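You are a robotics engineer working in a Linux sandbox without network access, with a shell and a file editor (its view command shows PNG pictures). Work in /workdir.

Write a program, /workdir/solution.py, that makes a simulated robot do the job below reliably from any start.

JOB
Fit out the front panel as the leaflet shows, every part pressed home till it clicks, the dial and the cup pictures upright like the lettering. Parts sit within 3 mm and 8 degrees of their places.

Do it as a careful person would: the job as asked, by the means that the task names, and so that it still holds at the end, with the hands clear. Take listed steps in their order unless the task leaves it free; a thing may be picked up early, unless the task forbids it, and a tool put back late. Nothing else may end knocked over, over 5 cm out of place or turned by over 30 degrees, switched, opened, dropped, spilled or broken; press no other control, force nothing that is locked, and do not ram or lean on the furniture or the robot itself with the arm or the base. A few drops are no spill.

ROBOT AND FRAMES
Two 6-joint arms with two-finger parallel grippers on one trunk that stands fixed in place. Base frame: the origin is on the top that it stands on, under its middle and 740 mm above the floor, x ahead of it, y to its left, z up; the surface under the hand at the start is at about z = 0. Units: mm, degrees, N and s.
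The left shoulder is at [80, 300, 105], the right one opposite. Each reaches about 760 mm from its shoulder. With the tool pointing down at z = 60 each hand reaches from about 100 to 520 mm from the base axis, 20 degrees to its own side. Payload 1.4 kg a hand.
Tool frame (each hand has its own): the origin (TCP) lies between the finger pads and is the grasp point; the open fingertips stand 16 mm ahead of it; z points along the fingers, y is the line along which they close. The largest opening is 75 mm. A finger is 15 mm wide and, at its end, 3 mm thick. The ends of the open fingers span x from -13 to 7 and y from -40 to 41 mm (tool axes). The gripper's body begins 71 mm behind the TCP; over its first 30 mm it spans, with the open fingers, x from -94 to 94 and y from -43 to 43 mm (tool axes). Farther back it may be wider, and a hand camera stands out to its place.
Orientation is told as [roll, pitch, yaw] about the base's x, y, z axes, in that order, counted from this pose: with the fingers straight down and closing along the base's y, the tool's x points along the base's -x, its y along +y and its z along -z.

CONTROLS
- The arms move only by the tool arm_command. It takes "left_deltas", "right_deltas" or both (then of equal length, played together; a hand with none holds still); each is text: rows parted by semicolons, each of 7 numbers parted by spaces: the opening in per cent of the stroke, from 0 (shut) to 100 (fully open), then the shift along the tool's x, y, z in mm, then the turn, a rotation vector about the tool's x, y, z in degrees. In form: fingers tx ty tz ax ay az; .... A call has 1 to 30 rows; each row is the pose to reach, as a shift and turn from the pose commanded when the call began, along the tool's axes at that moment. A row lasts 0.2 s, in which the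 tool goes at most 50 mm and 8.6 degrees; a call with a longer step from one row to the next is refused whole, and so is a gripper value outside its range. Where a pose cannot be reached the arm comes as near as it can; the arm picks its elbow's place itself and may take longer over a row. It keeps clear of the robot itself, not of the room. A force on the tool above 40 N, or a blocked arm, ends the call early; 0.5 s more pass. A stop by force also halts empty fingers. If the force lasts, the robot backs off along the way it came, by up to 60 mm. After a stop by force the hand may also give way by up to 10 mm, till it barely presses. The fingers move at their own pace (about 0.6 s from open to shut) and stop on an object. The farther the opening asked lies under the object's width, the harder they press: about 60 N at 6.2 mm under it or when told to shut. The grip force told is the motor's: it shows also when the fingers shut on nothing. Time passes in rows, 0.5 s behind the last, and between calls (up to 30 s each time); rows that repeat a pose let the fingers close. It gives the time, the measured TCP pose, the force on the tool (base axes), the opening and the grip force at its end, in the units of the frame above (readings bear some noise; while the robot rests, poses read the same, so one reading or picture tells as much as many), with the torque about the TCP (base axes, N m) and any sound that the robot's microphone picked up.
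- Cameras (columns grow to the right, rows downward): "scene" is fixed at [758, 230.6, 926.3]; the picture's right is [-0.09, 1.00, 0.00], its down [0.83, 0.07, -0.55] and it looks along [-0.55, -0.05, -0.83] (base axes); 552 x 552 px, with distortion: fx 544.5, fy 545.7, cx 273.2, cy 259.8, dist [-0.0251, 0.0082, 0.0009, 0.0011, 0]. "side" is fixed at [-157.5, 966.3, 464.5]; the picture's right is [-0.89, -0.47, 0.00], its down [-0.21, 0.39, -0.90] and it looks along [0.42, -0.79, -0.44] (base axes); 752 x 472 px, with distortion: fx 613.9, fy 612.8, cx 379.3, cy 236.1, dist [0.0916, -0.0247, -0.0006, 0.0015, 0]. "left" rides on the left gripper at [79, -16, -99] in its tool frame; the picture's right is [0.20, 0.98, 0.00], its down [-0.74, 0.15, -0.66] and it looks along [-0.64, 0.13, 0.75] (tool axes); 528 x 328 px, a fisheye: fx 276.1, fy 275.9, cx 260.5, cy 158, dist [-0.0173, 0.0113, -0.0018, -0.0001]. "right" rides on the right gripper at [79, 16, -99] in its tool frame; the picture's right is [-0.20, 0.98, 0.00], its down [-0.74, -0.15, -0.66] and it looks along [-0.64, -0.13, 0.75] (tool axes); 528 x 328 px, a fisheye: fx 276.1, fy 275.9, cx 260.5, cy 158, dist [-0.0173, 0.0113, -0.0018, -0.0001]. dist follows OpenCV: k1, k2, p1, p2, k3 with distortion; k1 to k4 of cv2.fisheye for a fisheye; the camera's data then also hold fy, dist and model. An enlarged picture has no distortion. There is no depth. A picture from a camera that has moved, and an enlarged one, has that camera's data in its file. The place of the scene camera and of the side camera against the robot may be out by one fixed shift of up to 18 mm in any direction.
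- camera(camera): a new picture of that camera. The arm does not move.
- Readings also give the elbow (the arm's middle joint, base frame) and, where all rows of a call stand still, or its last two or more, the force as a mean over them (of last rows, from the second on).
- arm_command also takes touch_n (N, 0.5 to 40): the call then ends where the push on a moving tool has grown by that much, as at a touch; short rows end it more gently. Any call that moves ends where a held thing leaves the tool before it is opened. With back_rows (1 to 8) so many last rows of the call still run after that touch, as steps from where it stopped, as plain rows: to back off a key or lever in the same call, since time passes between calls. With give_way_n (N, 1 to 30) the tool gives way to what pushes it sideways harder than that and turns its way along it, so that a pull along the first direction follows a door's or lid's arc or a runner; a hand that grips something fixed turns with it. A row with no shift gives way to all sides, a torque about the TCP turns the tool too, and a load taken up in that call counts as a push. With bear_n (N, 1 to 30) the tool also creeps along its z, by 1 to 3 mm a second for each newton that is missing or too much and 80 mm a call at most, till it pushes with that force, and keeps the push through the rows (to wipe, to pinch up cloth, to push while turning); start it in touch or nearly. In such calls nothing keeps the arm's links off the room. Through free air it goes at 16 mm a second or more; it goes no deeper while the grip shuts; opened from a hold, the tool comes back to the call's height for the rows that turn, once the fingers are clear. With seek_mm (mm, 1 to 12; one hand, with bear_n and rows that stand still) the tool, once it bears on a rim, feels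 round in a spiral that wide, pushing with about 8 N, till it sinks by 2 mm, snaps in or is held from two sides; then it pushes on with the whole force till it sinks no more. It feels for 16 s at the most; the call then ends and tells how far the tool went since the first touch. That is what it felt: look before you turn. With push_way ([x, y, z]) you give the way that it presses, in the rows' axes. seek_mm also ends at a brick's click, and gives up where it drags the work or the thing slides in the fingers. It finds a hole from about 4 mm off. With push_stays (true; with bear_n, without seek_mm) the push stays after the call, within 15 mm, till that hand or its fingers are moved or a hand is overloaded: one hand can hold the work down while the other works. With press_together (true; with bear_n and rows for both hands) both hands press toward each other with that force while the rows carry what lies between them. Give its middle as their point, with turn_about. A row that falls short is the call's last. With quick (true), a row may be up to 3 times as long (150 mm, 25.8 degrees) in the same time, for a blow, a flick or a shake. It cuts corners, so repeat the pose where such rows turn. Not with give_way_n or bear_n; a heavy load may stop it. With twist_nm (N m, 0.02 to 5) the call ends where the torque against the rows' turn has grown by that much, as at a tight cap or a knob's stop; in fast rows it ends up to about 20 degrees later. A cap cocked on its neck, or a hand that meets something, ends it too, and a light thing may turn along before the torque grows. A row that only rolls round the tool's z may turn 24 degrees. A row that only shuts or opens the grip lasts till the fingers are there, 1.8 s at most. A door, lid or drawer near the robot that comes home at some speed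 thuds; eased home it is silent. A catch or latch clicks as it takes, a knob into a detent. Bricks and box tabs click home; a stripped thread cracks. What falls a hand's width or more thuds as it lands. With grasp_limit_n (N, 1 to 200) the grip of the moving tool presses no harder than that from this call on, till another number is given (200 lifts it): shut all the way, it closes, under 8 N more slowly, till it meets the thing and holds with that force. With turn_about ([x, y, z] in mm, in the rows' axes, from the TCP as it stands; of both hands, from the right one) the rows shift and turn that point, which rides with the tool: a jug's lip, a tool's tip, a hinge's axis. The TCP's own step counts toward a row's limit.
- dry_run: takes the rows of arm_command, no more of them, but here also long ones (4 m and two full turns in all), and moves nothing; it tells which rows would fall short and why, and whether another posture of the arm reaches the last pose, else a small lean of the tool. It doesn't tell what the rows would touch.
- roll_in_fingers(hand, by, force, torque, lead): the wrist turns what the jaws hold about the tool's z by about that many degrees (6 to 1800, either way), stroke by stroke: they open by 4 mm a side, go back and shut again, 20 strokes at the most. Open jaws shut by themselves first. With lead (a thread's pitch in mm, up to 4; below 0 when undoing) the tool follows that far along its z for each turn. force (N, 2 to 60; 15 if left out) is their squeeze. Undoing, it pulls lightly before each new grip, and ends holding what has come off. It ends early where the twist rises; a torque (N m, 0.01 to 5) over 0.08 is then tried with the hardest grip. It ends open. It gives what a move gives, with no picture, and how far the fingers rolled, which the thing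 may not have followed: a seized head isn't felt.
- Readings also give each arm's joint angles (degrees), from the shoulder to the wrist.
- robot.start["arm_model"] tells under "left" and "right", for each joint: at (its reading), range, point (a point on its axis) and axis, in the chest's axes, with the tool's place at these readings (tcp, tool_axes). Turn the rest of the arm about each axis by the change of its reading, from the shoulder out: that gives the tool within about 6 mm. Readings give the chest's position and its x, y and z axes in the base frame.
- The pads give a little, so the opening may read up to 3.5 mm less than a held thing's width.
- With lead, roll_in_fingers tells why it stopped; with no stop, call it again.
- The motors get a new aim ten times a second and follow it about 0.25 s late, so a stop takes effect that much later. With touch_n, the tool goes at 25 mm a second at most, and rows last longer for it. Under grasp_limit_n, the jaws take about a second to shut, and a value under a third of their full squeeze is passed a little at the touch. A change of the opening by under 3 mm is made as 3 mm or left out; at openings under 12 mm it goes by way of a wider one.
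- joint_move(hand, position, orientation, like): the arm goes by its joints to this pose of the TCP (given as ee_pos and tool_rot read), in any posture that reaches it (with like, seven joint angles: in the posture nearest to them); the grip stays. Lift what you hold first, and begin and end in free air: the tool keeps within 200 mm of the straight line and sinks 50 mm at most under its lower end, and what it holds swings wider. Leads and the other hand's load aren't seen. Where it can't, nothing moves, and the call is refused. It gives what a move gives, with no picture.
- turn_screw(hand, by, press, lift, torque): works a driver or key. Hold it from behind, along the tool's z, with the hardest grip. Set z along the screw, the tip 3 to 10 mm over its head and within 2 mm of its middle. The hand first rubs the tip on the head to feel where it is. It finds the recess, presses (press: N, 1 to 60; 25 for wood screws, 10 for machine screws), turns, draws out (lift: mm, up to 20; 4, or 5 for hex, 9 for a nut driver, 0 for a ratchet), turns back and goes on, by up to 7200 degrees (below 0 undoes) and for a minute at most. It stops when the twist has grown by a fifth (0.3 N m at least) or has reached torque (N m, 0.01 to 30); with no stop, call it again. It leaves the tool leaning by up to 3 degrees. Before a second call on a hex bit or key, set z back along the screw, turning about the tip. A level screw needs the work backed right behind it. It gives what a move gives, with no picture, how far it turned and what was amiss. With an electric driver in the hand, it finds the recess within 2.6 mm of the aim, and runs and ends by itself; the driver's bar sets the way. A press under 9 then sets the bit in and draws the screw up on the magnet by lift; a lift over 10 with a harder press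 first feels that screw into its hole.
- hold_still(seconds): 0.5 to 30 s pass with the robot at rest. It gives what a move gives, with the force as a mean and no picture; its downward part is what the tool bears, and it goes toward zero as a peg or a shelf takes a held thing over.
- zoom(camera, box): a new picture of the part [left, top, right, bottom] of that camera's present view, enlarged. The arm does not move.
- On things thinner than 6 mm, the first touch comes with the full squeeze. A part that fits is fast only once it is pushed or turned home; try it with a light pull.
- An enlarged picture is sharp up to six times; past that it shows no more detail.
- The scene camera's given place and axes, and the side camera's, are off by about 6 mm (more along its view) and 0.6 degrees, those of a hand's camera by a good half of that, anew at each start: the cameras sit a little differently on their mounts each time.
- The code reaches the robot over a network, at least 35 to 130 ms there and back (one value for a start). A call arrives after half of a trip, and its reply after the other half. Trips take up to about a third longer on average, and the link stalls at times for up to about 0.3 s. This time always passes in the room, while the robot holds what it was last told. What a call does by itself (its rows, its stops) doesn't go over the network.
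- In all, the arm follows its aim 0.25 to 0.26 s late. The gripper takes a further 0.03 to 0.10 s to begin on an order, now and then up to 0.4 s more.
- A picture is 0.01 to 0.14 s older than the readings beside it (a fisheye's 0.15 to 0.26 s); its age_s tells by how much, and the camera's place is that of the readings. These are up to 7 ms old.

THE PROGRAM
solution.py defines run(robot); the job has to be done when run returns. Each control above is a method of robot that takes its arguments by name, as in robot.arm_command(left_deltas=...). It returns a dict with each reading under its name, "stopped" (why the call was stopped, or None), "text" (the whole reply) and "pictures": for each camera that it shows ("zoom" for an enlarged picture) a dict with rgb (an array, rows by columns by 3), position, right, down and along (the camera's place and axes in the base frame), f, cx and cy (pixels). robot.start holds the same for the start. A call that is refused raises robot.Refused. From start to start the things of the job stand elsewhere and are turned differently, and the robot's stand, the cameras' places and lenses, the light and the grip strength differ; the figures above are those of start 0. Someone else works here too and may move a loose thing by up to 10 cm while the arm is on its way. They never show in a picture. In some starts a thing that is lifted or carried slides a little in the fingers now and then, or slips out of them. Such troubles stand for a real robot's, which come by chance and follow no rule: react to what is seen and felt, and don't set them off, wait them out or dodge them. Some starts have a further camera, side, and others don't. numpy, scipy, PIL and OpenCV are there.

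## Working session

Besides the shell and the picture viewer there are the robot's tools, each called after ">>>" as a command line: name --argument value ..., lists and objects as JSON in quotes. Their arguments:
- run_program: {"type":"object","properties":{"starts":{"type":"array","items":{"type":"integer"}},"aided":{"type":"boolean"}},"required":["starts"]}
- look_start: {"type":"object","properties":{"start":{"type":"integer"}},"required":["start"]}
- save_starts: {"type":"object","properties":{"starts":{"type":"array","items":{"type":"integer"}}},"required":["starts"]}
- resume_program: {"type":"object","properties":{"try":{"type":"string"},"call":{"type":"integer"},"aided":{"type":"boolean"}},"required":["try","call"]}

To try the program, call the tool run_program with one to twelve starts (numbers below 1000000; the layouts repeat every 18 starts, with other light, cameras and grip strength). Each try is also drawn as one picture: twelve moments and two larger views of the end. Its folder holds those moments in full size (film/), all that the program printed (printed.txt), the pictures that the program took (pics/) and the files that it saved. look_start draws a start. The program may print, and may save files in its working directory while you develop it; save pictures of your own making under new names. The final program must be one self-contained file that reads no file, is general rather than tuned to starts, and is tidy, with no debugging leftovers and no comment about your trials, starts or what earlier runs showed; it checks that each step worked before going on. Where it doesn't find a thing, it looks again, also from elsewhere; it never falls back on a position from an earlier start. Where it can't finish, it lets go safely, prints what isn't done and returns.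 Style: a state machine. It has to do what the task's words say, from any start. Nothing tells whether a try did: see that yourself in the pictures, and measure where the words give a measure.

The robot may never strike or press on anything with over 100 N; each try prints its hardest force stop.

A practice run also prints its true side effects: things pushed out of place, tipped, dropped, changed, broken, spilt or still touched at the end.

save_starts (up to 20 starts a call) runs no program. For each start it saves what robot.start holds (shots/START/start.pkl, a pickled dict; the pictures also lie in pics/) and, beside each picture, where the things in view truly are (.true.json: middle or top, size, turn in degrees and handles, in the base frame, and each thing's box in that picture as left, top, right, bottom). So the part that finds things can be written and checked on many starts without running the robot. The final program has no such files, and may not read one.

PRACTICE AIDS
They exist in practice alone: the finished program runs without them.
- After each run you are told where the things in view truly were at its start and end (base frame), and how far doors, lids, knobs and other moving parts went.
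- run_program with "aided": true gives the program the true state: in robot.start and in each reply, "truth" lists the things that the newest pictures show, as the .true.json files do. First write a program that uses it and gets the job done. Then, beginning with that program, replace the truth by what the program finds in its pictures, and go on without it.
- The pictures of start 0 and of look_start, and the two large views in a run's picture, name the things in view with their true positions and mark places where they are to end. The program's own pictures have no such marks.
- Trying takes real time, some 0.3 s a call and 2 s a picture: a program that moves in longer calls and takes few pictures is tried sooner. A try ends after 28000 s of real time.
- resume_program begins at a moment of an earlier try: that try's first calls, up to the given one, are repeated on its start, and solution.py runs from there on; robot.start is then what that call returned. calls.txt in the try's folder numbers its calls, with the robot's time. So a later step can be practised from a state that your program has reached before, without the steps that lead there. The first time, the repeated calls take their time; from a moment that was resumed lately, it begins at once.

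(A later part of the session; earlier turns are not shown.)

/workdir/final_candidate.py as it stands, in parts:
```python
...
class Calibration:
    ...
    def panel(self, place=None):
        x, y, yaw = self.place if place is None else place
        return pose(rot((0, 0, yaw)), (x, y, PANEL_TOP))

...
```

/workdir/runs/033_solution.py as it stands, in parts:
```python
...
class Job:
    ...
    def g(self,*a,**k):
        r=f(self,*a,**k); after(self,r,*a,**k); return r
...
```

>>> run_program --starts '[2016,2018,2021,2029,2031,2033]'

```text
start 2016: the program ran to its end; ended at 965 s after 525 calls; force stops 0; side effects: none; picture: runs/035_start2016/film.png
truly, at the start (base frame, mm): front panel middle [240.0, 197.0, 27.0], turned -100.0 degrees; white button cap middle [347.0, 525.0, 9.0], turned -179.0 degrees; yellow button cap middle [183.0, 482.0, 9.0], turned 22.0 degrees; green button cap middle [137.0, 468.0, 9.0], turned -48.0 degrees; blue button cap middle [387.0, 444.0, 17.0], turned -58.0 degrees; red button cap middle [255.0, 596.0, 9.0], turned -142.0 degrees; panel gauge middle [478.0, -80.0, 26.0], turned 160.0 degrees; green pilot lens middle [418.0, 366.0, 16.0], turned -168.0 degrees; orange pilot lens middle [395.0, 166.0, 9.0], turned -135.0 degrees; mains rocker middle [440.0, 191.0, 13.0], turned -20.0 degrees; walnut knob middle [134.0, 555.0, 14.0], turned 31.0 degrees; walnut knob middle [201.0, -111.0, 14.0], turned 123.0 degrees; kitting board middle [405.0, 355.0, 4.0], turned -90.0 degrees; leaflet middle [611.0, 232.0, 133.0], turned -89.0 degrees; brass union nut middle [584.0, -297.0, 12.0], turned -91.0 degrees; brass union nut middle [584.0, -330.0, 12.0], turned -15.0 degrees
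truly, at the end (base frame, mm): front panel middle [240.0, 197.0, 27.0], turned -100.0 degrees; white button cap middle [252.0, 263.0, 43.0], turned -100.0 degrees; yellow button cap middle [246.0, 232.0, 43.0], turned -100.0 degrees; green button cap middle [241.0, 202.0, 43.0], turned -100.0 degrees; blue button cap middle [236.0, 171.0, 43.0], turned -100.0 degrees; red button cap middle [230.0, 141.0, 43.0], turned 80.0 degrees; panel gauge middle [262.0, 320.0, 28.0], turned -102.0 degrees; green pilot lens middle [244.0, 94.0, 31.0], turned 48.0 degrees; orange pilot lens middle [201.0, 102.0, 31.0], turned 80.0 degrees; mains rocker middle [216.0, 57.0, 31.0], turned 81.0 degrees; walnut knob middle [273.0, 384.0, 54.0], turned -72.0 degrees; walnut knob middle [207.0, 10.0, 54.0], turned 114.0 degrees; kitting board middle [405.0, 355.0, 4.0], turned -90.0 degrees; cam ring middle [243.0, -853.0, 19.0], turned -55.0 degrees
All parts are fitted.

start 2018: the program ran to its end; ended at 1277 s after 689 calls; force stops 0; side effects: none; picture: runs/035_start2018/film.png
truly, at the start (base frame, mm): front panel middle [255.0, 147.0, 27.0], turned -90.0 degrees; white button cap middle [126.0, 260.0, 9.0], turned -97.0 degrees; yellow button cap middle [273.0, 440.0, 9.0], turned -168.0 degrees; green button cap middle [488.0, 288.0, 9.0], turned 49.0 degrees; blue button cap middle [225.0, 446.0, 9.0], turned -123.0 degrees; red button cap middle [509.0, 431.0, 9.0], turned 56.0 degrees; panel gauge middle [169.0, -151.0, 18.0], turned -76.0 degrees; green pilot lens middle [353.0, -176.0, 8.0], turned -139.0 degrees; orange pilot lens middle [374.0, -253.0, 8.0], turned -144.0 degrees; mains rocker middle [474.0, -15.0, 13.0], turned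 -179.0 degrees; walnut knob middle [124.0, 468.0, 14.0], turned 25.0 degrees; walnut knob middle [213.0, -260.0, 14.0], turned 93.0 degrees; kitting board middle [405.0, 255.0, 4.0], turned -90.0 degrees; brass union nut middle [584.0, -397.0, 12.0], turned -91.0 degrees; brass union nut middle [584.0, -430.0, 12.0], turned -15.0 degrees; brass union nut middle [621.0, -397.0, 12.0], turned 162.0 degrees
truly, at the end (base frame, mm): front panel middle [255.0, 147.0, 27.0], turned -90.0 degrees; white button cap middle [255.0, 214.0, 43.0], turned -90.0 degrees; yellow button cap middle [255.0, 183.0, 43.0], turned -90.0 degrees; green button cap middle [255.0, 152.0, 43.0], turned -91.0 degrees; blue button cap middle [254.0, 121.0, 43.0], turned -91.0 degrees; red button cap middle [254.0, 90.0, 43.0], turned -90.0 degrees; panel gauge middle [256.0, 272.0, 28.0], turned -90.0 degrees; green pilot lens middle [276.0, 47.0, 31.0], turned -44.0 degrees; orange pilot lens middle [232.0, 47.0, 31.0], turned -168.0 degrees; mains rocker middle [254.0, 5.0, 31.0], turned -89.0 degrees; walnut knob middle [253.0, -43.0, 54.0], turned -25.0 degrees; walnut knob middle [256.0, 337.0, 54.0], turned 103.0 degrees
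All parts are fitted.

start 2021: the program ran to its end; ended at 1059 s after 573 calls; force stops 0; side effects: none; picture: runs/035_start2021/film.png
truly, at the start (base frame, mm): front panel middle [266.0, -59.0, 27.0], turned -92.0 degrees; white button cap middle [329.0, 217.0, 9.0], turned -139.0 degrees; yellow button cap middle [482.0, -80.0, 9.0], turned -3.0 degrees; green button cap middle [368.0, 160.0, 17.0], turned -126.0 degrees; blue button cap middle [510.0, -184.0, 9.0], turned -107.0 degrees; red button cap middle [422.0, 156.0, 17.0], turned 90.0 degrees; panel gauge middle [473.0, -372.0, 22.0], turned 101.0 degrees; green pilot lens middle [486.0, 120.0, 8.0], turned 75.0 degrees; orange pilot lens middle [160.0, -326.0, 8.0], turned -38.0 degrees; mains rocker middle [286.0, -413.0, 13.0], turned 37.0 degrees; walnut knob middle [119.0, 179.0, 14.0], turned 60.0 degrees; walnut knob middle [221.0, -320.0, 14.0], turned -6.0 degrees; kitting board middle [405.0, -255.0, 15.0], turned -90.0 degrees; kitting board middle [405.0, 55.0, 4.0], turned -90.0 degrees; leaflet middle [645.0, -153.0, 133.0], turned -90.0 degrees; brass union nut middle [584.0, -630.0, 12.0], turned -15.0 degrees
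truly, at the end (base frame, mm): front panel middle [265.0, -58.0, 27.0], turned -92.0 degrees; white button cap middle [268.0, 9.0, 43.0], turned -92.0 degrees; yellow button cap middle [267.0, -22.0, 43.0], turned -90.0 degrees; green button cap middle [266.0, -53.0, 43.0], turned -92.0 degrees; blue button cap middle [264.0, -84.0, 43.0], turned -92.0 degrees; red button cap middle [263.0, -115.0, 43.0], turned 88.0 degrees; panel gauge middle [270.0, 67.0, 28.0], turned -93.0 degrees; green pilot lens middle [284.0, -159.0, 31.0], turned 32.0 degrees; orange pilot lens middle [240.0, -158.0, 31.0], turned 173.0 degrees; mains rocker middle [260.0, -200.0, 31.0], turned -92.0 degrees; walnut knob middle [272.0, 131.0, 54.0], turned -35.0 degrees; walnut knob middle [259.0, -248.0, 54.0], turned -47.0 degrees
All parts are fitted.

start 2029: the program ran to its end; ended at 910 s after 514 calls; force stops 0; side effects: none; picture: runs/035_start2029/film.png
truly, at the start (base frame, mm): front panel middle [238.0, 109.0, 27.0], turned -81.0 degrees; white button cap middle [293.0, 401.0, 9.0], turned -13.0 degrees; yellow button cap middle [467.0, 249.0, 12.0], turned -18.0 degrees; green button cap middle [513.0, 103.0, 9.0], turned 70.0 degrees; blue button cap middle [246.0, 383.0, 9.0], turned 112.0 degrees; red button cap middle [358.0, 253.0, 17.0], turned -24.0 degrees; panel gauge middle [441.0, -106.0, 26.0], turned -33.0 degrees; green pilot lens middle [209.0, -158.0, 8.0], turned -91.0 degrees; orange pilot lens middle [165.0, -198.0, 8.0], turned -143.0 degrees; mains rocker middle [496.0, 4.0, 13.0], turned -66.0 degrees; walnut knob middle [368.0, 482.0, 14.0], turned 47.0 degrees; walnut knob middle [357.0, -196.0, 14.0], turned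 -156.0 degrees; kitting board middle [405.0, 255.0, 4.0], turned -90.0 degrees; brass union nut middle [584.0, -397.0, 12.0], turned -91.0 degrees; brass union nut middle [621.0, -397.0, 12.0], turned 162.0 degrees; parts bin middle [640.0, -430.0, 30.0], turned -90.0 degrees
truly, at the end (base frame, mm): front panel middle [238.0, 109.0, 27.0], turned -81.0 degrees; white button cap middle [227.0, 175.0, 43.0], turned -81.0 degrees; yellow button cap middle [232.0, 144.0, 43.0], turned -81.0 degrees; green button cap middle [237.0, 114.0, 43.0], turned -80.0 degrees; blue button cap middle [242.0, 83.0, 43.0], turned -81.0 degrees; red button cap middle [247.0, 53.0, 43.0], turned -81.0 degrees; panel gauge middle [218.0, 232.0, 28.0], turned -81.0 degrees; green pilot lens middle [275.0, 14.0, 31.0], turned -51.0 degrees; orange pilot lens middle [232.0, 7.0, 31.0], turned -66.0 degrees; mains rocker middle [260.0, -31.0, 31.0], turned -81.0 degrees; walnut knob middle [208.0, 297.0, 54.0], turned 13.0 degrees; walnut knob middle [268.0, -79.0, 54.0], turned 125.0 degrees
All parts are fitted.

start 2031: the program ran to its end; ended at 940 s after 532 calls; force stops 0; side effects: none; picture: runs/035_start2031/film.png
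truly, at the start (base frame, mm): front panel middle [230.0, -231.0, 27.0], turned -93.0 degrees; white button cap middle [569.0, 36.0, 9.0], turned -17.0 degrees; yellow button cap middle [407.0, -200.0, 9.0], turned -153.0 degrees; green button cap middle [325.0, 187.0, 9.0], turned 131.0 degrees; blue button cap middle [423.0, -129.0, 17.0], turned -8.0 degrees; red button cap middle [196.0, 90.0, 9.0], turned 163.0 degrees; panel gauge middle [427.0, -485.0, 26.0], turned 69.0 degrees; green pilot lens middle [261.0, -505.0, 8.0], turned -160.0 degrees; orange pilot lens middle [338.0, -321.0, 16.0], turned 3.0 degrees; mains rocker middle [396.0, -58.0, 21.0], turned -165.0 degrees; walnut knob middle [97.0, 73.0, 14.0], turned -117.0 degrees; walnut knob middle [143.0, -545.0, 14.0], turned 135.0 degrees; kitting board middle [410.0, -385.0, 15.0], turned -68.0 degrees; leaflet middle [637.0, -240.0, 133.0], turned -88.0 degrees; kitting board middle [405.0, -45.0, 4.0], turned -90.0 degrees
truly, at the end (base frame, mm): front panel middle [230.0, -231.0, 27.0], turned -93.0 degrees; white button cap middle [234.0, -164.0, 43.0], turned -93.0 degrees; yellow button cap middle [232.0, -195.0, 43.0], turned -93.0 degrees; green button cap middle [230.0, -226.0, 43.0], turned -93.0 degrees; blue button cap middle [229.0, -256.0, 43.0], turned -93.0 degrees; red button cap middle [227.0, -287.0, 43.0], turned 87.0 degrees; panel gauge middle [237.0, -106.0, 28.0], turned -93.0 degrees; green pilot lens middle [246.0, -332.0, 31.0], turned -119.0 degrees; orange pilot lens middle [202.0, -329.0, 31.0], turned -66.0 degrees; mains rocker middle [222.0, -372.0, 31.0], turned -94.0 degrees; walnut knob middle [241.0, -41.0, 54.0], turned -173.0 degrees; walnut knob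 middle [219.0, -420.0, 54.0], turned 42.0 degrees; kitting board middle [410.0, -385.0, 15.0], turned -68.0 degrees
All parts are fitted.

start 2033: the program ran to its end; ended at 940 s after 546 calls; force stops 0; side effects: none; picture: runs/035_start2033/film.png
truly, at the start (base frame, mm): front panel middle [201.0, 34.0, 27.0], turned -98.0 degrees; white button cap middle [513.0, 379.0, 9.0], turned -97.0 degrees; yellow button cap middle [427.0, 200.0, 17.0], turned 161.0 degrees; green button cap middle [323.0, -2.0, 9.0], turned 167.0 degrees; blue button cap middle [234.0, 332.0, 9.0], turned 176.0 degrees; red button cap middle [488.0, 59.0, 9.0], turned -139.0 degrees; panel gauge middle [539.0, -205.0, 18.0], turned -176.0 degrees; green pilot lens middle [202.0, -233.0, 8.0], turned -78.0 degrees; orange pilot lens middle [464.0, -60.0, 12.0], turned 3.0 degrees; mains rocker middle [400.0, -221.0, 21.0], turned -11.0 degrees; walnut knob middle [230.0, 404.0, 14.0], turned -6.0 degrees; walnut knob middle [248.0, -349.0, 14.0], turned -118.0 degrees; kitting board middle [428.0, 216.0, 4.0], turned -93.0 degrees; kitting board middle [405.0, -105.0, 15.0], turned -90.0 degrees; brass union nut middle [584.0, -480.0, 12.0], turned -15.0 degrees; brass union nut middle [584.0, -513.0, 12.0], turned 131.0 degrees
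truly, at the end (base frame, mm): front panel middle [201.0, 34.0, 27.0], turned -98.0 degrees; white button cap middle [210.0, 101.0, 43.0], turned -98.0 degrees; yellow button cap middle [206.0, 70.0, 43.0], turned -98.0 degrees; green button cap middle [201.0, 39.0, 43.0], turned -98.0 degrees; blue button cap middle [197.0, 9.0, 43.0], turned -98.0 degrees; red button cap middle [193.0, -22.0, 43.0], turned -98.0 degrees; panel gauge middle [218.0, 158.0, 28.0], turned -98.0 degrees; green pilot lens middle [209.0, -68.0, 31.0], turned -38.0 degrees; orange pilot lens middle [165.0, -62.0, 31.0], turned 12.0 degrees; mains rocker middle [181.0, -106.0, 31.0], turned -97.0 degrees; walnut knob middle [227.0, 223.0, 54.0], turned -98.0 degrees; walnut knob middle [174.0, -154.0, 54.0], turned -139.0 degrees
All parts are fitted.
```

```bash
cd /workdir; cmp solution.py final_candidate.py && for r in runs/034_start* runs/035_start*; do cmp -s $r/solution.py solution.py || echo "differs $r"; echo "$r: joint_moves at $(grep joint_move $r/calls.txt | cut -d' ' -f1 | tr '\n' ' ') | $(cat $r/printed.txt)"; done
python3 - <<'E'
import numpy as np
# end truth: panel(x,y,yaw); white,yellow,green,blue,red,gauge,green lens,orange lens,rocker (x,y,yaw); knobs (x,y)
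D={153:[(200,-53,-96),(206,13,-96),(203,-17,-96),(200,-48,-95),(197,-79,-96),(194,-110,84),(212,71,-96),(212,-155),(168,-151),(185,-195,-94),(219,136),(181,-242)],
154:[(232,-11,-88),(230,56,-88),(231,25,-88),(232,-6,-88),(233,-37,-88),(234,-68,-88),(229,114,-88),(258,-110),(214,-112),(237,-153,-88),(226,179),(238,-201)],
151:[(301,228,62),(269,169,62),(284,196,62),(298,224,62),(313,251,62),(328,279,62),(242,118,64),(328,327),(367,306),(367,354,-118),(212,60),(390,396)],
156:[(246,1,84),(239,-65,85),(242,-34,83),(245,-4,84),(248,27,84),(252,58,84),(233,-123,84),(234,103),(278,99),(260,143,85),(226,-188),(265,190)],
152:[(201,-222,-84),(194,-155,-84),(197,-186,-84),(201,-217,-84),(204,-248,-83),(208,-279,96),(188,-98,-84),(234,-319),(190,-324),(217,-363,-84),(181,-33),(222,-411)],
147:[(255,-16,-93),(259,51,-93),(258,20,-93),(256,-12,-93),(254,-42,-93),(252,-73,86),(263,108,-93),(272,-117),(228,-115),(247,-158,-95),(266,173),(244,-206)],
2016:[(240,197,-100),(252,263,-100),(246,232,-100),(241,202,-100),(236,171,-100),(230,141,80),(262,320,-102),(244,94),(201,102),(216,57,81),(273,384),(207,10)],
2018:[(255,147,-90),(255,214,-90),(255,183,-90),(255,152,-91),(254,121,-91),(254,90,-90),(256,272,-90),(276,47),(232,47),(254,5,-89),(256,337),(253,-43)],
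2021:[(265,-58,-92),(268,9,-92),(267,-22,-90),(266,-53,-92),(264,-84,-92),(263,-115,88),(270,67,-93),(284,-159),(240,-158),(260,-200,-92),(272,131),(259,-248)],
2029:[(238,109,-81),(227,175,-81),(232,144,-81),(237,114,-80),(242,83,-81),(247,53,-81),(218,232,-81),(275,14),(232,7),(260,-31,-81),(208,297),(268,-79)],
2031:[(230,-231,-93),(234,-164,-93),(232,-195,-93),(230,-226,-93),(229,-256,-93),(227,-287,87),(237,-106,-93),(246,-332),(202,-329),(222,-372,-94),(241,-41),(219,-420)],
2033:[(201,34,-98),(210,101,-98),(206,70,-98),(201,39,-98),(197,9,-98),(193,-22,-98),(218,158,-98),(209,-68),(165,-62),(181,-106,-97),(227,223),(174,-154)]}
S=[(-67,0),(-36,0),(-5,0),(26,0),(57,0),(-125,0),(100,22),(100,-22),(141.8,0),(-190,0),(190,0)]
for k,(p,*parts) in D.items():
    a=np.radians(p[2]); R=np.array([[np.cos(a),-np.sin(a)],[np.sin(a),np.cos(a)]])
    mm=[np.linalg.norm(np.array(q[:2])-p[:2]-R@s) for q,s in zip(parts,S)]
    dg=[abs((q[2]-p[2]+per/2)%per-per/2) for i,q in enumerate(parts) if len(q)==3 for per in [180 if i in (4,8) else 360]]
    print(k,'worst %.1f mm, %d deg'%(max(mm),max(dg)))
E
ls runs/035_start2018/film; python3 - <<'E'
import cv2,glob,numpy as np
ims=[]
for d in sorted(glob.glob('/workdir/runs/034_start*')+glob.glob('/workdir/runs/035_start*')):
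    f=sorted(glob.glob(d+'/film/*'))
    im=cv2.imread(d+'/film.png')[600:1000,120:520].copy(); cv2.putText(im,d.split('start')[1],(5,22),0,.8,(0,255,255),2); ims.append(im)
cv2.imwrite('/workdir/pics/g.png',np.vstack([np.hstack(ims[i:i+4]) for i in (0,4,8)]))
E
```

```text
runs/034_start147: joint_moves at 1 4 390  | All parts are fitted.
runs/034_start151: joint_moves at 1 4  | All parts are fitted.
runs/034_start152: joint_moves at 1 4  | All parts are fitted.
runs/034_start153: joint_moves at 1 4  | All parts are fitted.
runs/034_start154: joint_moves at 1 4  | All parts are fitted.
runs/034_start156: joint_moves at 1 4  | All parts are fitted.
runs/035_start2016: joint_moves at 1 4  | All parts are fitted.
runs/035_start2018: joint_moves at 1 4  | All parts are fitted.
runs/035_start2021: joint_moves at 1 4  | All parts are fitted.
runs/035_start2029: joint_moves at 1 4  | All parts are fitted.
runs/035_start2031: joint_moves at 1 4  | All parts are fitted.
runs/035_start2033: joint_moves at 1 4  | All parts are fitted.
153 worst 1.2 mm, 2 deg
154 worst 1.4 mm, 0 deg
151 worst 1.0 mm, 2 deg
156 worst 1.3 mm, 1 deg
152 worst 1.2 mm, 1 deg
147 worst 1.7 mm, 2 deg
2016 worst 0.8 mm, 2 deg
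2018 worst 2.0 mm, 1 deg
2021 worst 1.0 mm, 2 deg
2029 worst 0.7 mm, 1 deg
2031 worst 1.3 mm, 1 deg
2033 worst 1.0 mm, 1 deg
00_0s.png
01_34s.png
02_86s.png
03_138s.png
04_202s.png
05_298s.png
06_460s.png
07_634s.png
08_828s.png
09_970s.png
10_1142s.png
11_1277s.png
```

View /workdir/pics/g.png

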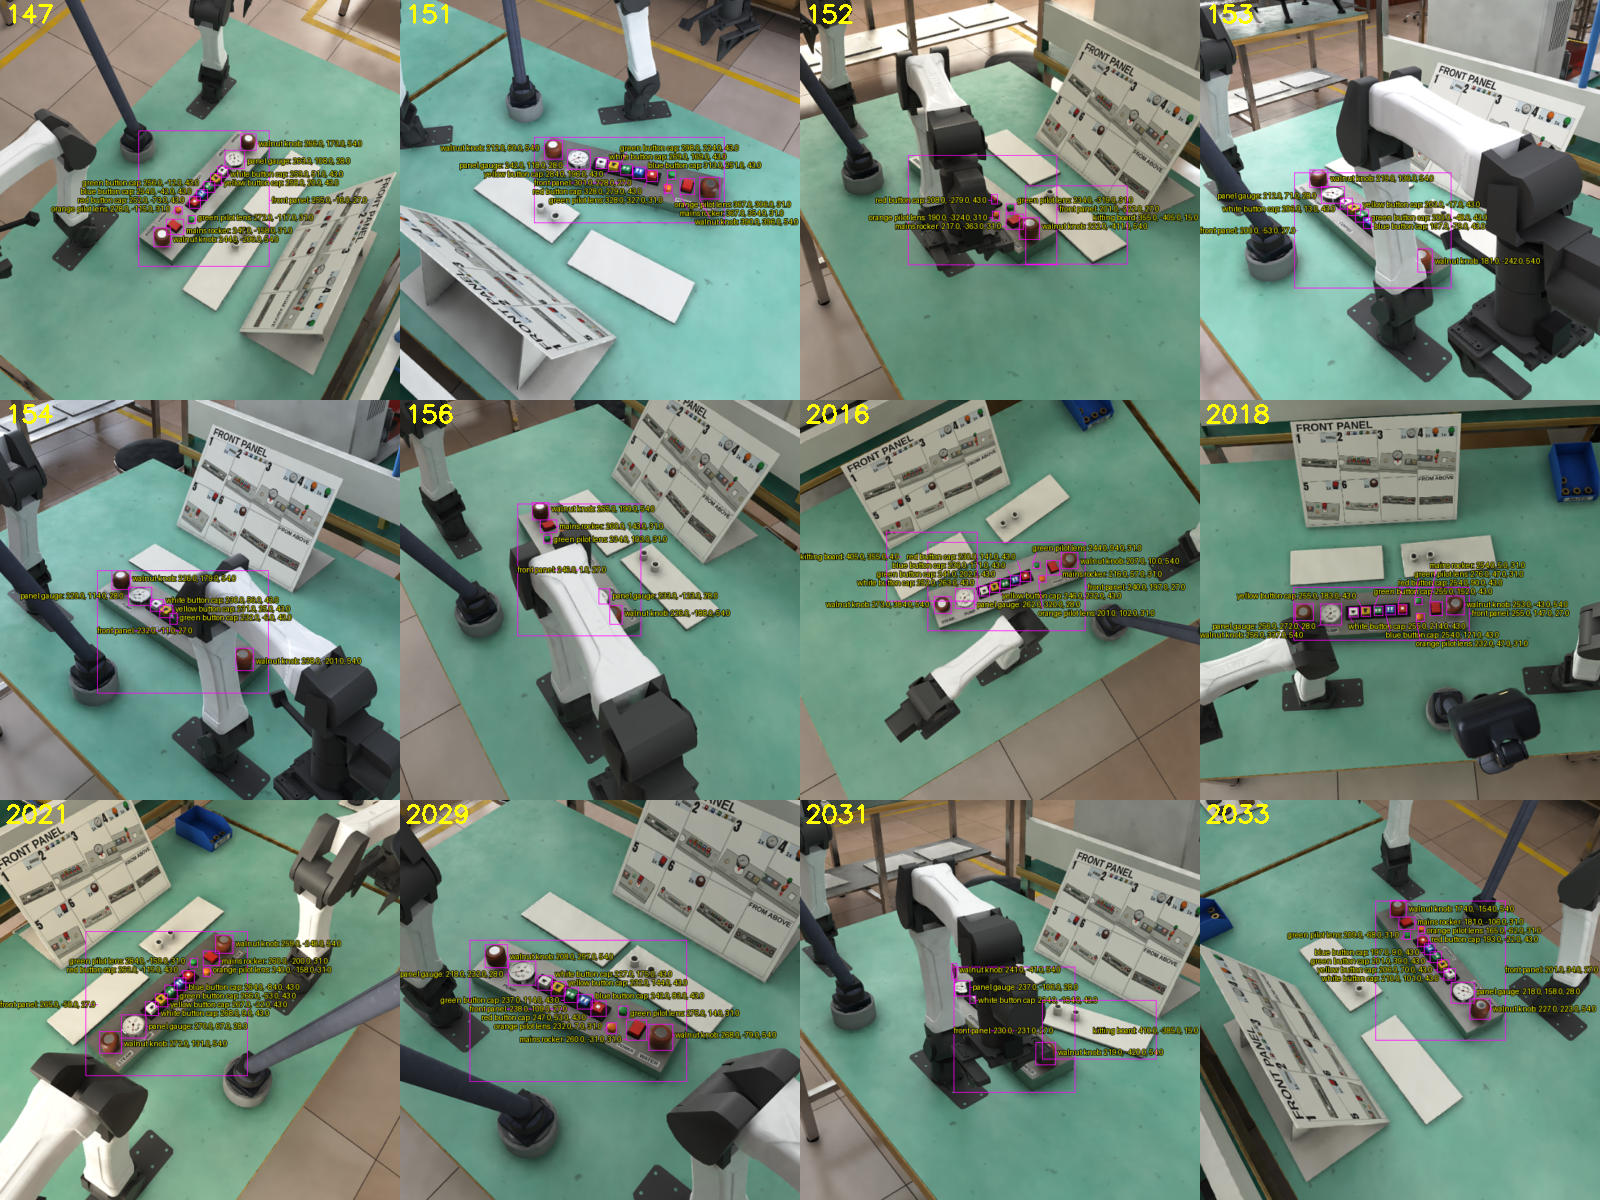

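```bash
cd /workdir && sed -n 378,400p runs/034_start147/calls.txt | tr '\n' ';'; echo; python3 - <<'E'
import cv2,glob,numpy as np
def zooms(d):
    calls=[int(l.split()[0]) for l in open(d+'/calls.txt') if l.split()[-1]=='zoom']
    files=sorted(glob.glob(d+'/pics/*_zoom.png'),key=lambda f:int(f.split('/')[-1].split('_')[0]))
    assert len(calls)==len(files); return list(zip(calls,files))
def sheet(items,size,cols,out):
    ims=[]
    for c,f in items:
        im=cv2.resize(cv2.imread(f),(size,size),interpolation=cv2.INTER_AREA); cv2.putText(im,str(c),(2,12),0,.42,(0,255,255),1); ims.append(im)
    while len(ims)%cols: ims.append(ims[0]*0)
    cv2.imwrite(out,np.vstack([np.hstack(ims[i:i+cols]) for i in range(0,len(ims),cols)]))
sheet([z for z in zooms('runs/034_start147') if 366<z[0]<412][:10],260,5,'pics/a.png')
for d,o in (('runs/034_start153','pics/b.png'),('runs/035_start2018','pics/c.png')):
    z=[x for x in zooms(d) if x[0]>100]; print(d,len(z)); sheet(z,100,15,o)
E
```

```text
378 735.8 s zoom;379 739.5 s arm_command;380 746.1 s arm_command;381 747.7 s arm_command;382 749.5 s arm_command;383 751.8 s arm_command;384 753.2 s arm_command;385 754.2 s arm_command;386 756.0 s arm_command;387 757.8 s arm_command;388 759.2 s arm_command;389 759.3 s zoom;390 764.7 s joint_move;391 768.9 s arm_command;392 772.9 s arm_command;393 776.5 s arm_command;394 776.6 s zoom;395 778.5 s arm_command;396 780.5 s arm_command;397 782.8 s arm_command;398 784.6 s arm_command;399 786.6 s arm_command;400 788.0 s arm_command;
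runs/034_start153 166
runs/035_start2018 159
```

View /workdir/pics/a.png

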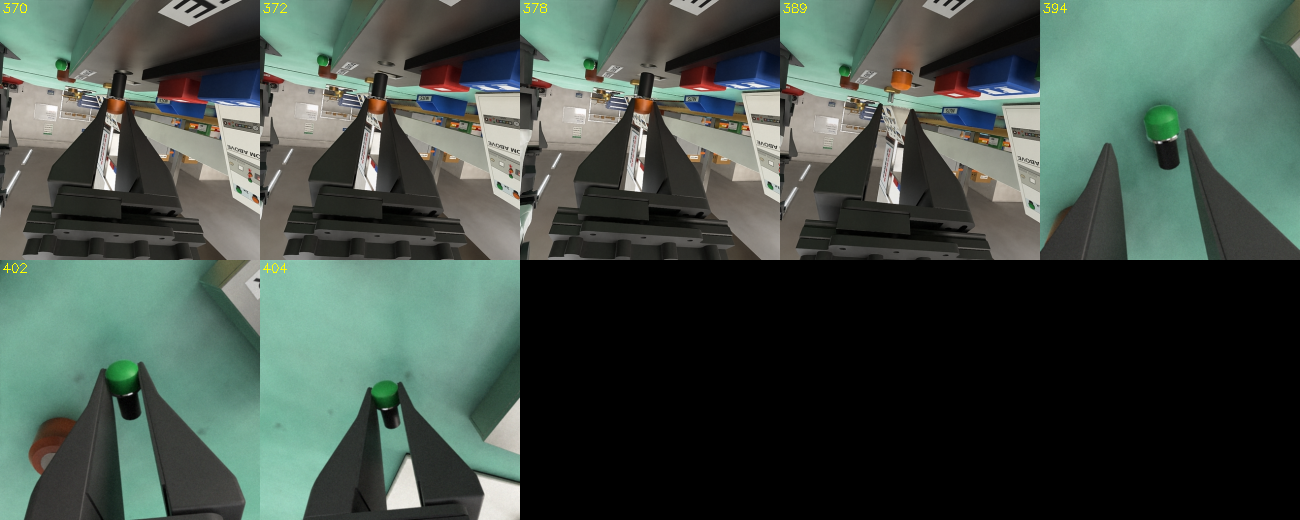

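View /workdir/pics/b.png

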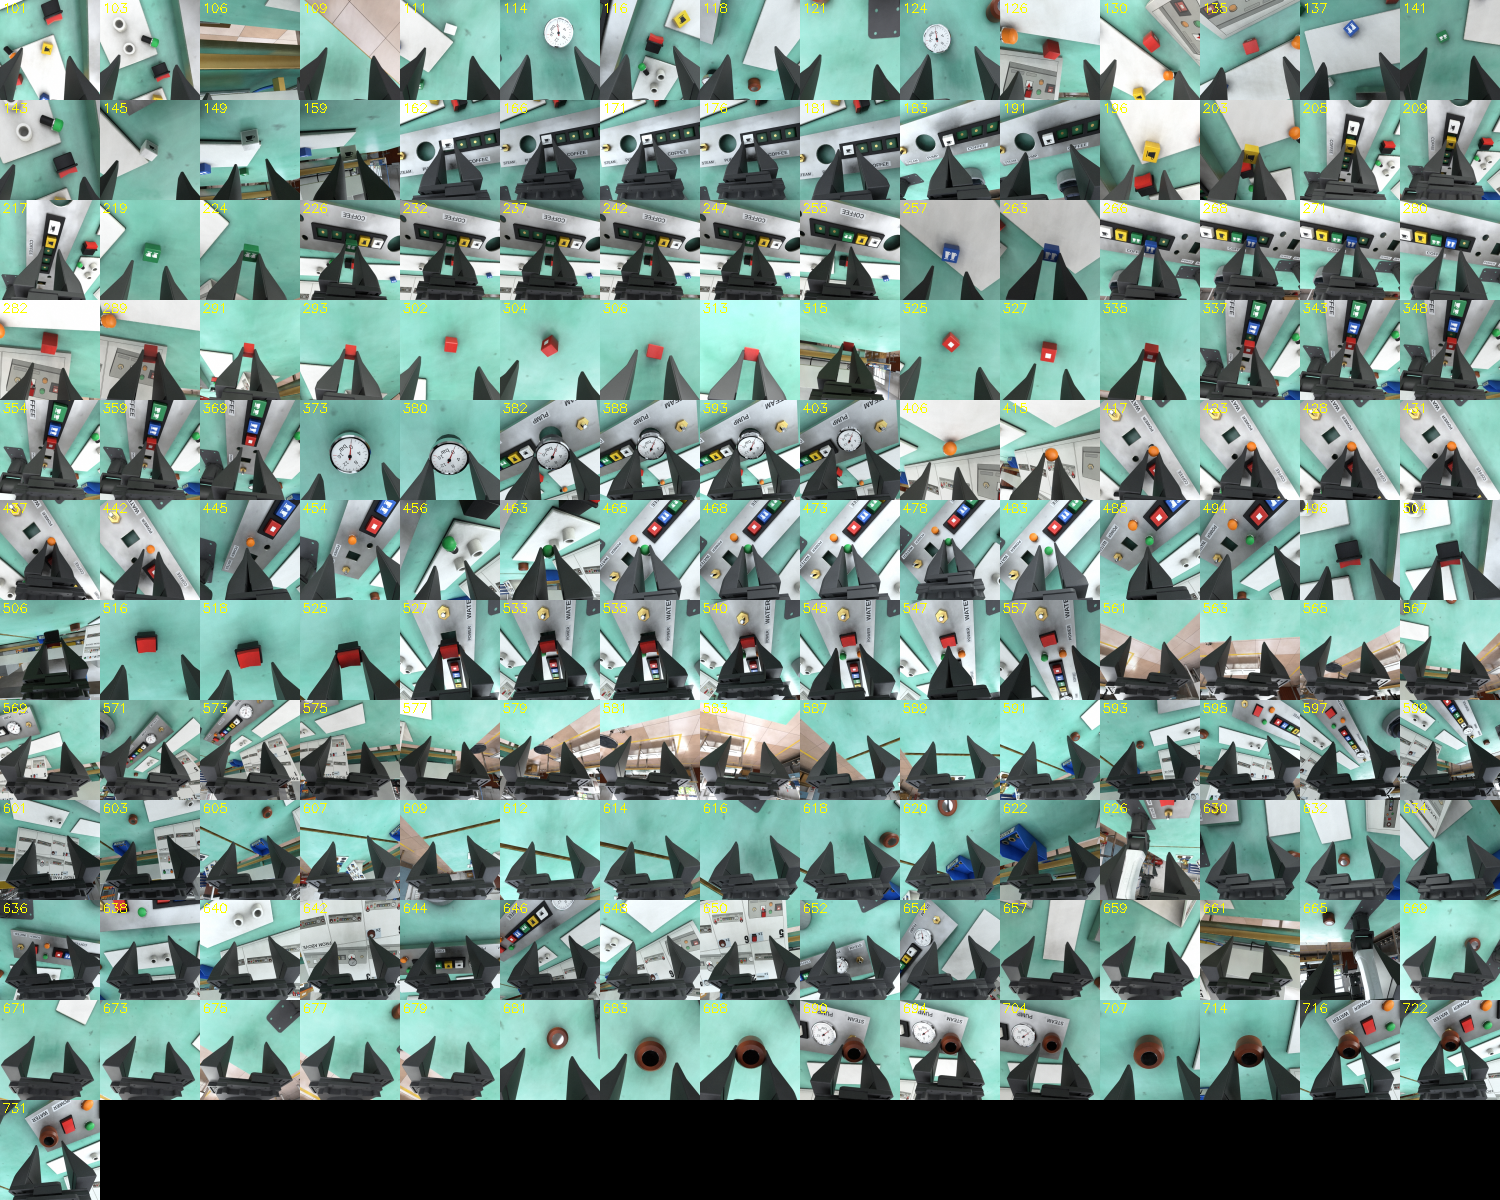

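View /workdir/pics/c.png

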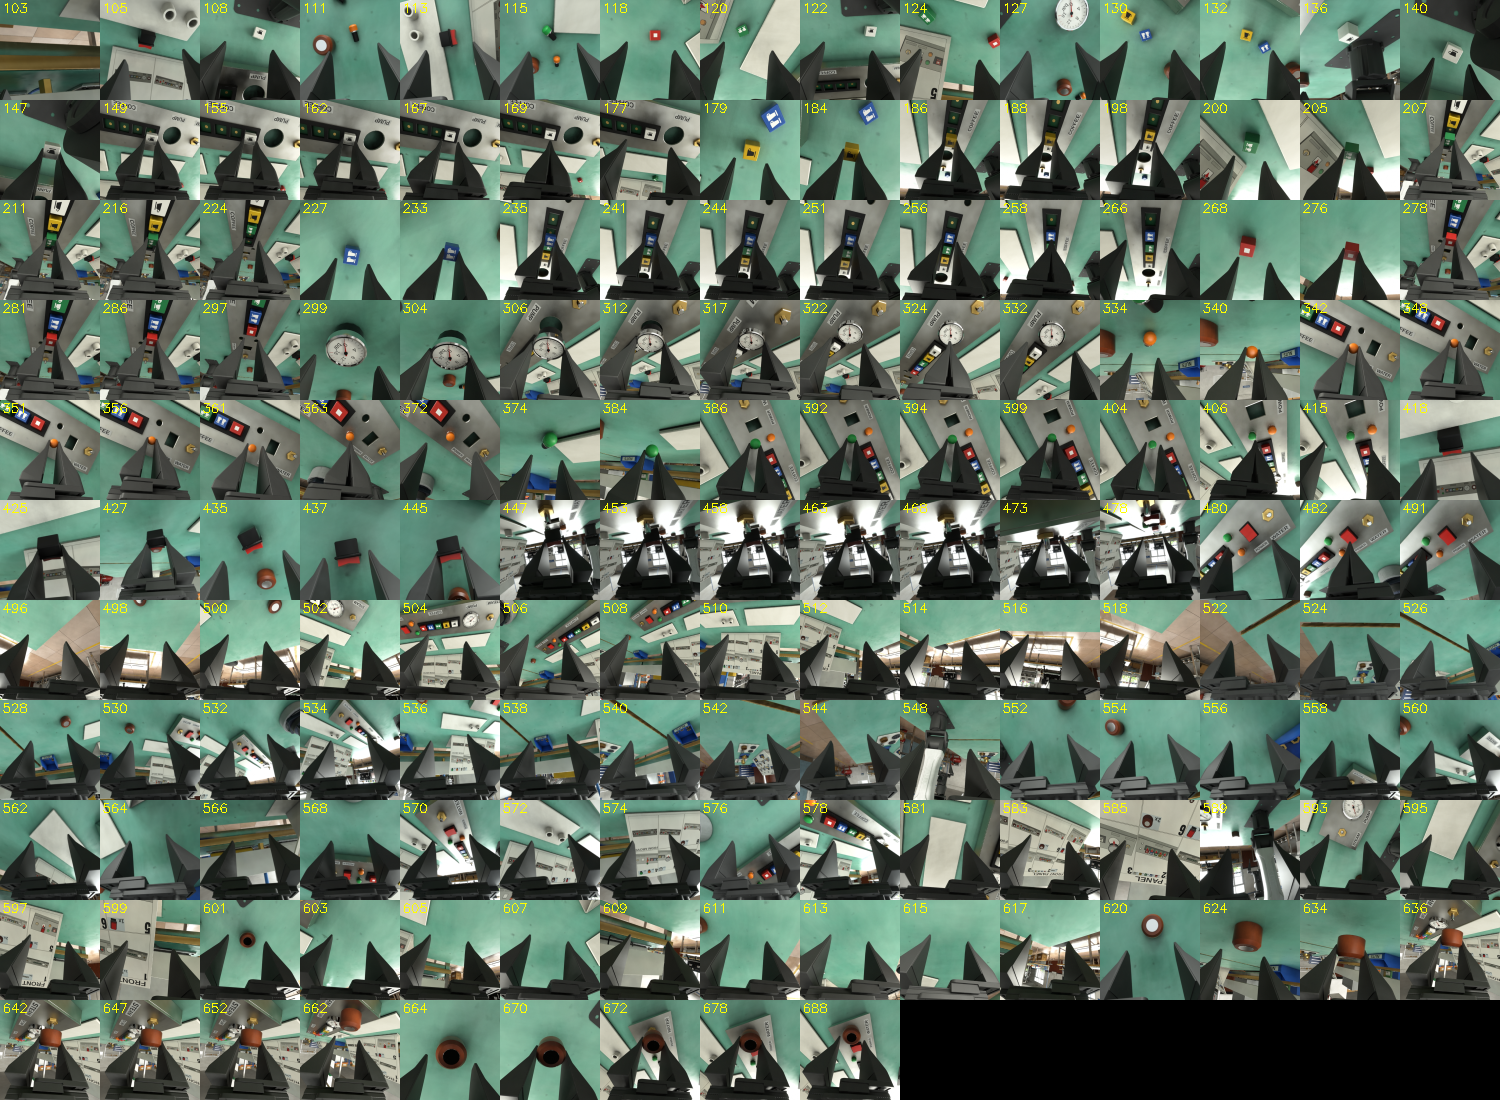

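```bash
cd /workdir && grep -E "knob" runs/032_start133/debug.txt | grep -E "sight|== seek" | cut -c1-150 | head -20; sed -n '/^def find_spots/,$p' src/k_survey.py; grep -n -B3 -A12 "^class Spot\|^Spot\|^CUES" src/k_survey.py | head -50; grep -n '"brown"' src/*.py | cut -c1-200
```

```text
78   sight water knob [510. 382.  14.] s0.02 a0.09 q0.00 sh0.5 [447.6 385.8  25.1] up [ 1. -0. -0.] v1
80   sight water knob [130. -22.  14.] s0.78 a0.94 q0.65 sh1.0 [139.7 -13.6  14.6] up [0. 0. 1.] v2
80   sight steam knob [510. 382.  14.] s0.02 a0.09 q0.00 sh0.5 [447.6 385.8  25.1] up [ 1. -0. -0.] v3
82   sight steam knob [386.  42.  14.] s0.00 a0.01 q0.00 sh0.5 [340.6  92.4  25.1] up [ 1. -0.  0.] v4
84   sight steam knob [352.  12.  14.] s0.16 a0.38 q0.05 sh1.0 [375.3  25.6  25.3] up [1. 0. 0.] v5
86   sight steam knob [540. 260.  14.] s0.03 a0.09 q0.00 sh1.0 [545.2 253.7  18.1] up [ 0. -0.  1.] v6
88   sight steam knob [-36. 340.  14.] s0.32 a0.53 q0.15 sh1.0 [-81.4 326.9  21.2] up [1. 0. 0.] v7
92   sight steam knob [452.   2.  14.] s0.05 a0.26 q0.01 sh0.7 [390.8  -3.6  25.1] up [ 1. -0.  0.] v8
96   sight steam knob [576. 408.  14.] s0.21 a0.47 q0.07 sh0.7 [552.7 457.2  21.2] up [ 1. -0. -0.] v9
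98   sight steam knob [ 130. -114.   14.] s0.10 a0.17 q0.01 sh1.0 [ 151.2 -109.3   25.2] up [ 1. -0.  0.] v10
100   sight steam knob [682. 180.  14.] s0.06 a0.07 q0.00 sh0.6 [616.1 136.4  18.5] up [-0. -0.  1.] v11
102   sight steam knob [ 158. -112.   14.] s0.16 a0.24 q0.03 sh1.0 [ 142.8 -110.5   24.7] up [ 1.  -0.   0.1] v12
104   sight steam knob [384. -72.  14.] s0.01 a0.04 q0.00 sh0.5 [355.2 -15.7  25.1] up [ 1.  0. -0.] v13
106   sight steam knob [478. 194.  14.] s0.07 a0.19 q0.01 sh0.7 [539.3 222.9  24.7] up [1. 0. 0.] v14
108   sight steam knob [438. 148.  14.] s0.00 a0.00 q0.00 sh0.4 [423.8 215.3  25.2] up [ 1.  0. -0.] v15
110   sight steam knob [ 236. -118.   14.] s0.14 a0.10 q0.01 sh0.8 [ 227.  -165.1   25.3] up [ 1.  -0.  -0.1] v16
113   sight steam knob [406. 788.  14.] s0.04 a0.68 q0.02 sh0.6 [350.9 746.4  13. ] up [ 0.  0. -1.] v17
614 == seek steam knob left t 1154.60
733   sight steam knob [540. 472.  14.] s0.78 a0.78 q0.53 sh1.0 [554.9 464.5  10.6] up [ 0. -0.  1.] v160
def find_spots(shots, hidden, ground, centre):
    """Small patches of the parts' colours, of white on the mat, and of dark on the boards.

    Those count for less that lie far from the centre or have anything but mat and board around them.
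    """
    colours = ["yellow", "green", "blue", "red", "orange", "brown", "black"]
    low, high = Overhead(shots, 14, colours + ["white", "mat"], hidden), Overhead(shots, 26, ["white", "dark"], hidden)
    wide_white = cv2.dilate(opened(smooth(low["white"], 4) > 0.5, 64).astype(np.uint8), np.ones((7, 7)))
    cues = {tone: (low[tone] * (0.4 if tone == "black" else 1.0), 14) for tone in colours}
    cues["white"] = (low["white"] * (1 - wide_white), 14)
    cues["dark"] = (high["dark"] * np.clip(smooth(high["white"], 9) * 4 - 1.2, 0, 1) * 2, 26)
    odd = smooth(low.seen & ~ground.mat & ~ground.board, 30)
    fitting = np.clip((680 - Overhead.distance(centre)) / 250, 0, 1) * np.clip(1.6 - 3 * odd, 0, 1) * ~ground.clutter
    spots = []
    for cue, (cells, z) in cues.items():
        strength = (smooth(cells, 5) - 2.0 * smooth(cells, 35)) * fitting
        for i, j in zip(*np.nonzero((strength > 0.06) & (strength == cv2.dilate(strength, np.ones((15, 15)))))):
            spots.append(Spot(cue, np.append(Overhead.place(i, j), z), float(strength[i, j])))
    return sorted(spots, key=lambda s: -s.strength)
115-        self.mat &= low.seen
116-
117-
118:class Spot:
119-    """A patch of colour that may be a part."""
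120-
121-    def __init__(self, cue, point, strength):
122-        self.cue, self.point, self.strength = cue, point, strength
123-
124-
125-def find_spots(shots, hidden, ground, centre):
126-    """Small patches of the parts' colours, of white on the mat, and of dark on the boards.
127-
128-    Those count for less that lie far from the centre or have anything but mat and board around them.
129-    """
130-    colours = ["yellow", "green", "blue", "red", "orange", "brown", "black"]
src/d_shape.py:20:    "brown": ((0.05, -0.20), (0.68, -0.36), 0.15, 3.5, 5.05),
src/e_models.py:77:    return Shape([Solid("brown", lathe([(42.1, -14), (42.3, 8.5), (33.2, 13)], 32))], [Mark("brown", circle(21.7, 14)[::-1])])
src/h_parts.py:114:        super().__init__(name, knob_shape(), ["brown"], (x, 0, 20))
src/k_survey.py:130:    colours = ["yellow", "green", "blue", "red", "orange", "brown", "black"]
```

```bash
cd /workdir && md5sum solution.py final_candidate.py && wc -l solution.py && python3 -c "import ast;ast.parse(open('solution.py').read());print('parses')" && grep -nE "open\(|pickle|truth|imwrite|np\.load|np\.save|\.json|TODO|DEBUG" solution.py | head -20; grep -nE "^(import|from) " solution.py; grep -niE "#.*(start [0-9]|trial|earlier run|run [0-9])" solution.py | head; ls
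```

```text
dfb3eef7135edf2d4e39da161f6eb105  solution.py
dfb3eef7135edf2d4e39da161f6eb105  final_candidate.py
2581 solution.py
parses
8:import collections
9:import contextlib
10:import copy
11:import functools
12:import math
13:import re
14:import numpy as np
15:import cv2
16:from scipy import ndimage
cache
dev
final_candidate.py
pics
runs
shots
solution.py
src
src_032_backup
start0
```

```bash
cd /workdir && ls -d */ | head -30; for d in $(ls -d tries/* runs/* 2>/dev/null | tail -14); do echo "== $d"; ls $d | head; done
```

```text
cache/
dev/
pics/
runs/
shots/
src/
src_032_backup/
start0/
== runs/033_start135
calls.txt
debug.txt
film
film.png
log.pkl
pics
printed.txt
solution.py
v001.jpg
v002.jpg
== runs/034_solution.py
runs/034_solution.py
== runs/034_start147
calls.txt
film
film.png
pics
printed.txt
solution.py
== runs/034_start151
calls.txt
film
film.png
pics
printed.txt
solution.py
== runs/034_start152
calls.txt
film
film.png
pics
printed.txt
solution.py
== runs/034_start153
calls.txt
film
film.png
pics
printed.txt
solution.py
== runs/034_start154
calls.txt
film
film.png
pics
printed.txt
solution.py
== runs/034_start156
calls.txt
film
film.png
pics
printed.txt
solution.py
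== runs/035_start2016
calls.txt
film
film.png
pics
printed.txt
solution.py
== runs/035_start2018
calls.txt
film
film.png
pics
printed.txt
solution.py
== runs/035_start2021
calls.txt
film
film.png
pics
printed.txt
solution.py
== runs/035_start2029
calls.txt
film
film.png
pics
printed.txt
solution.py
== runs/035_start2031
calls.txt
film
film.png
pics
printed.txt
solution.py
== runs/035_start2033
calls.txt
film
film.png
pics
printed.txt
solution.py
```

```bash
cd /workdir && for d in runs/034_start* runs/035_start*; do echo "== $d $(md5sum < $d/solution.py | cut -c1-8)"; cat $d/printed.txt | cut -c1-200; done
```

```text
== runs/034_start147 dfb3eef7
All parts are fitted.
== runs/034_start151 dfb3eef7
All parts are fitted.
== runs/034_start152 dfb3eef7
All parts are fitted.
== runs/034_start153 dfb3eef7
All parts are fitted.
== runs/034_start154 dfb3eef7
All parts are fitted.
== runs/034_start156 dfb3eef7
All parts are fitted.
== runs/035_start2016 dfb3eef7
All parts are fitted.
== runs/035_start2018 dfb3eef7
All parts are fitted.
== runs/035_start2021 dfb3eef7
All parts are fitted.
== runs/035_start2029 dfb3eef7
All parts are fitted.
== runs/035_start2031 dfb3eef7
All parts are fitted.
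== runs/035_start2033 dfb3eef7
All parts are fitted.
```

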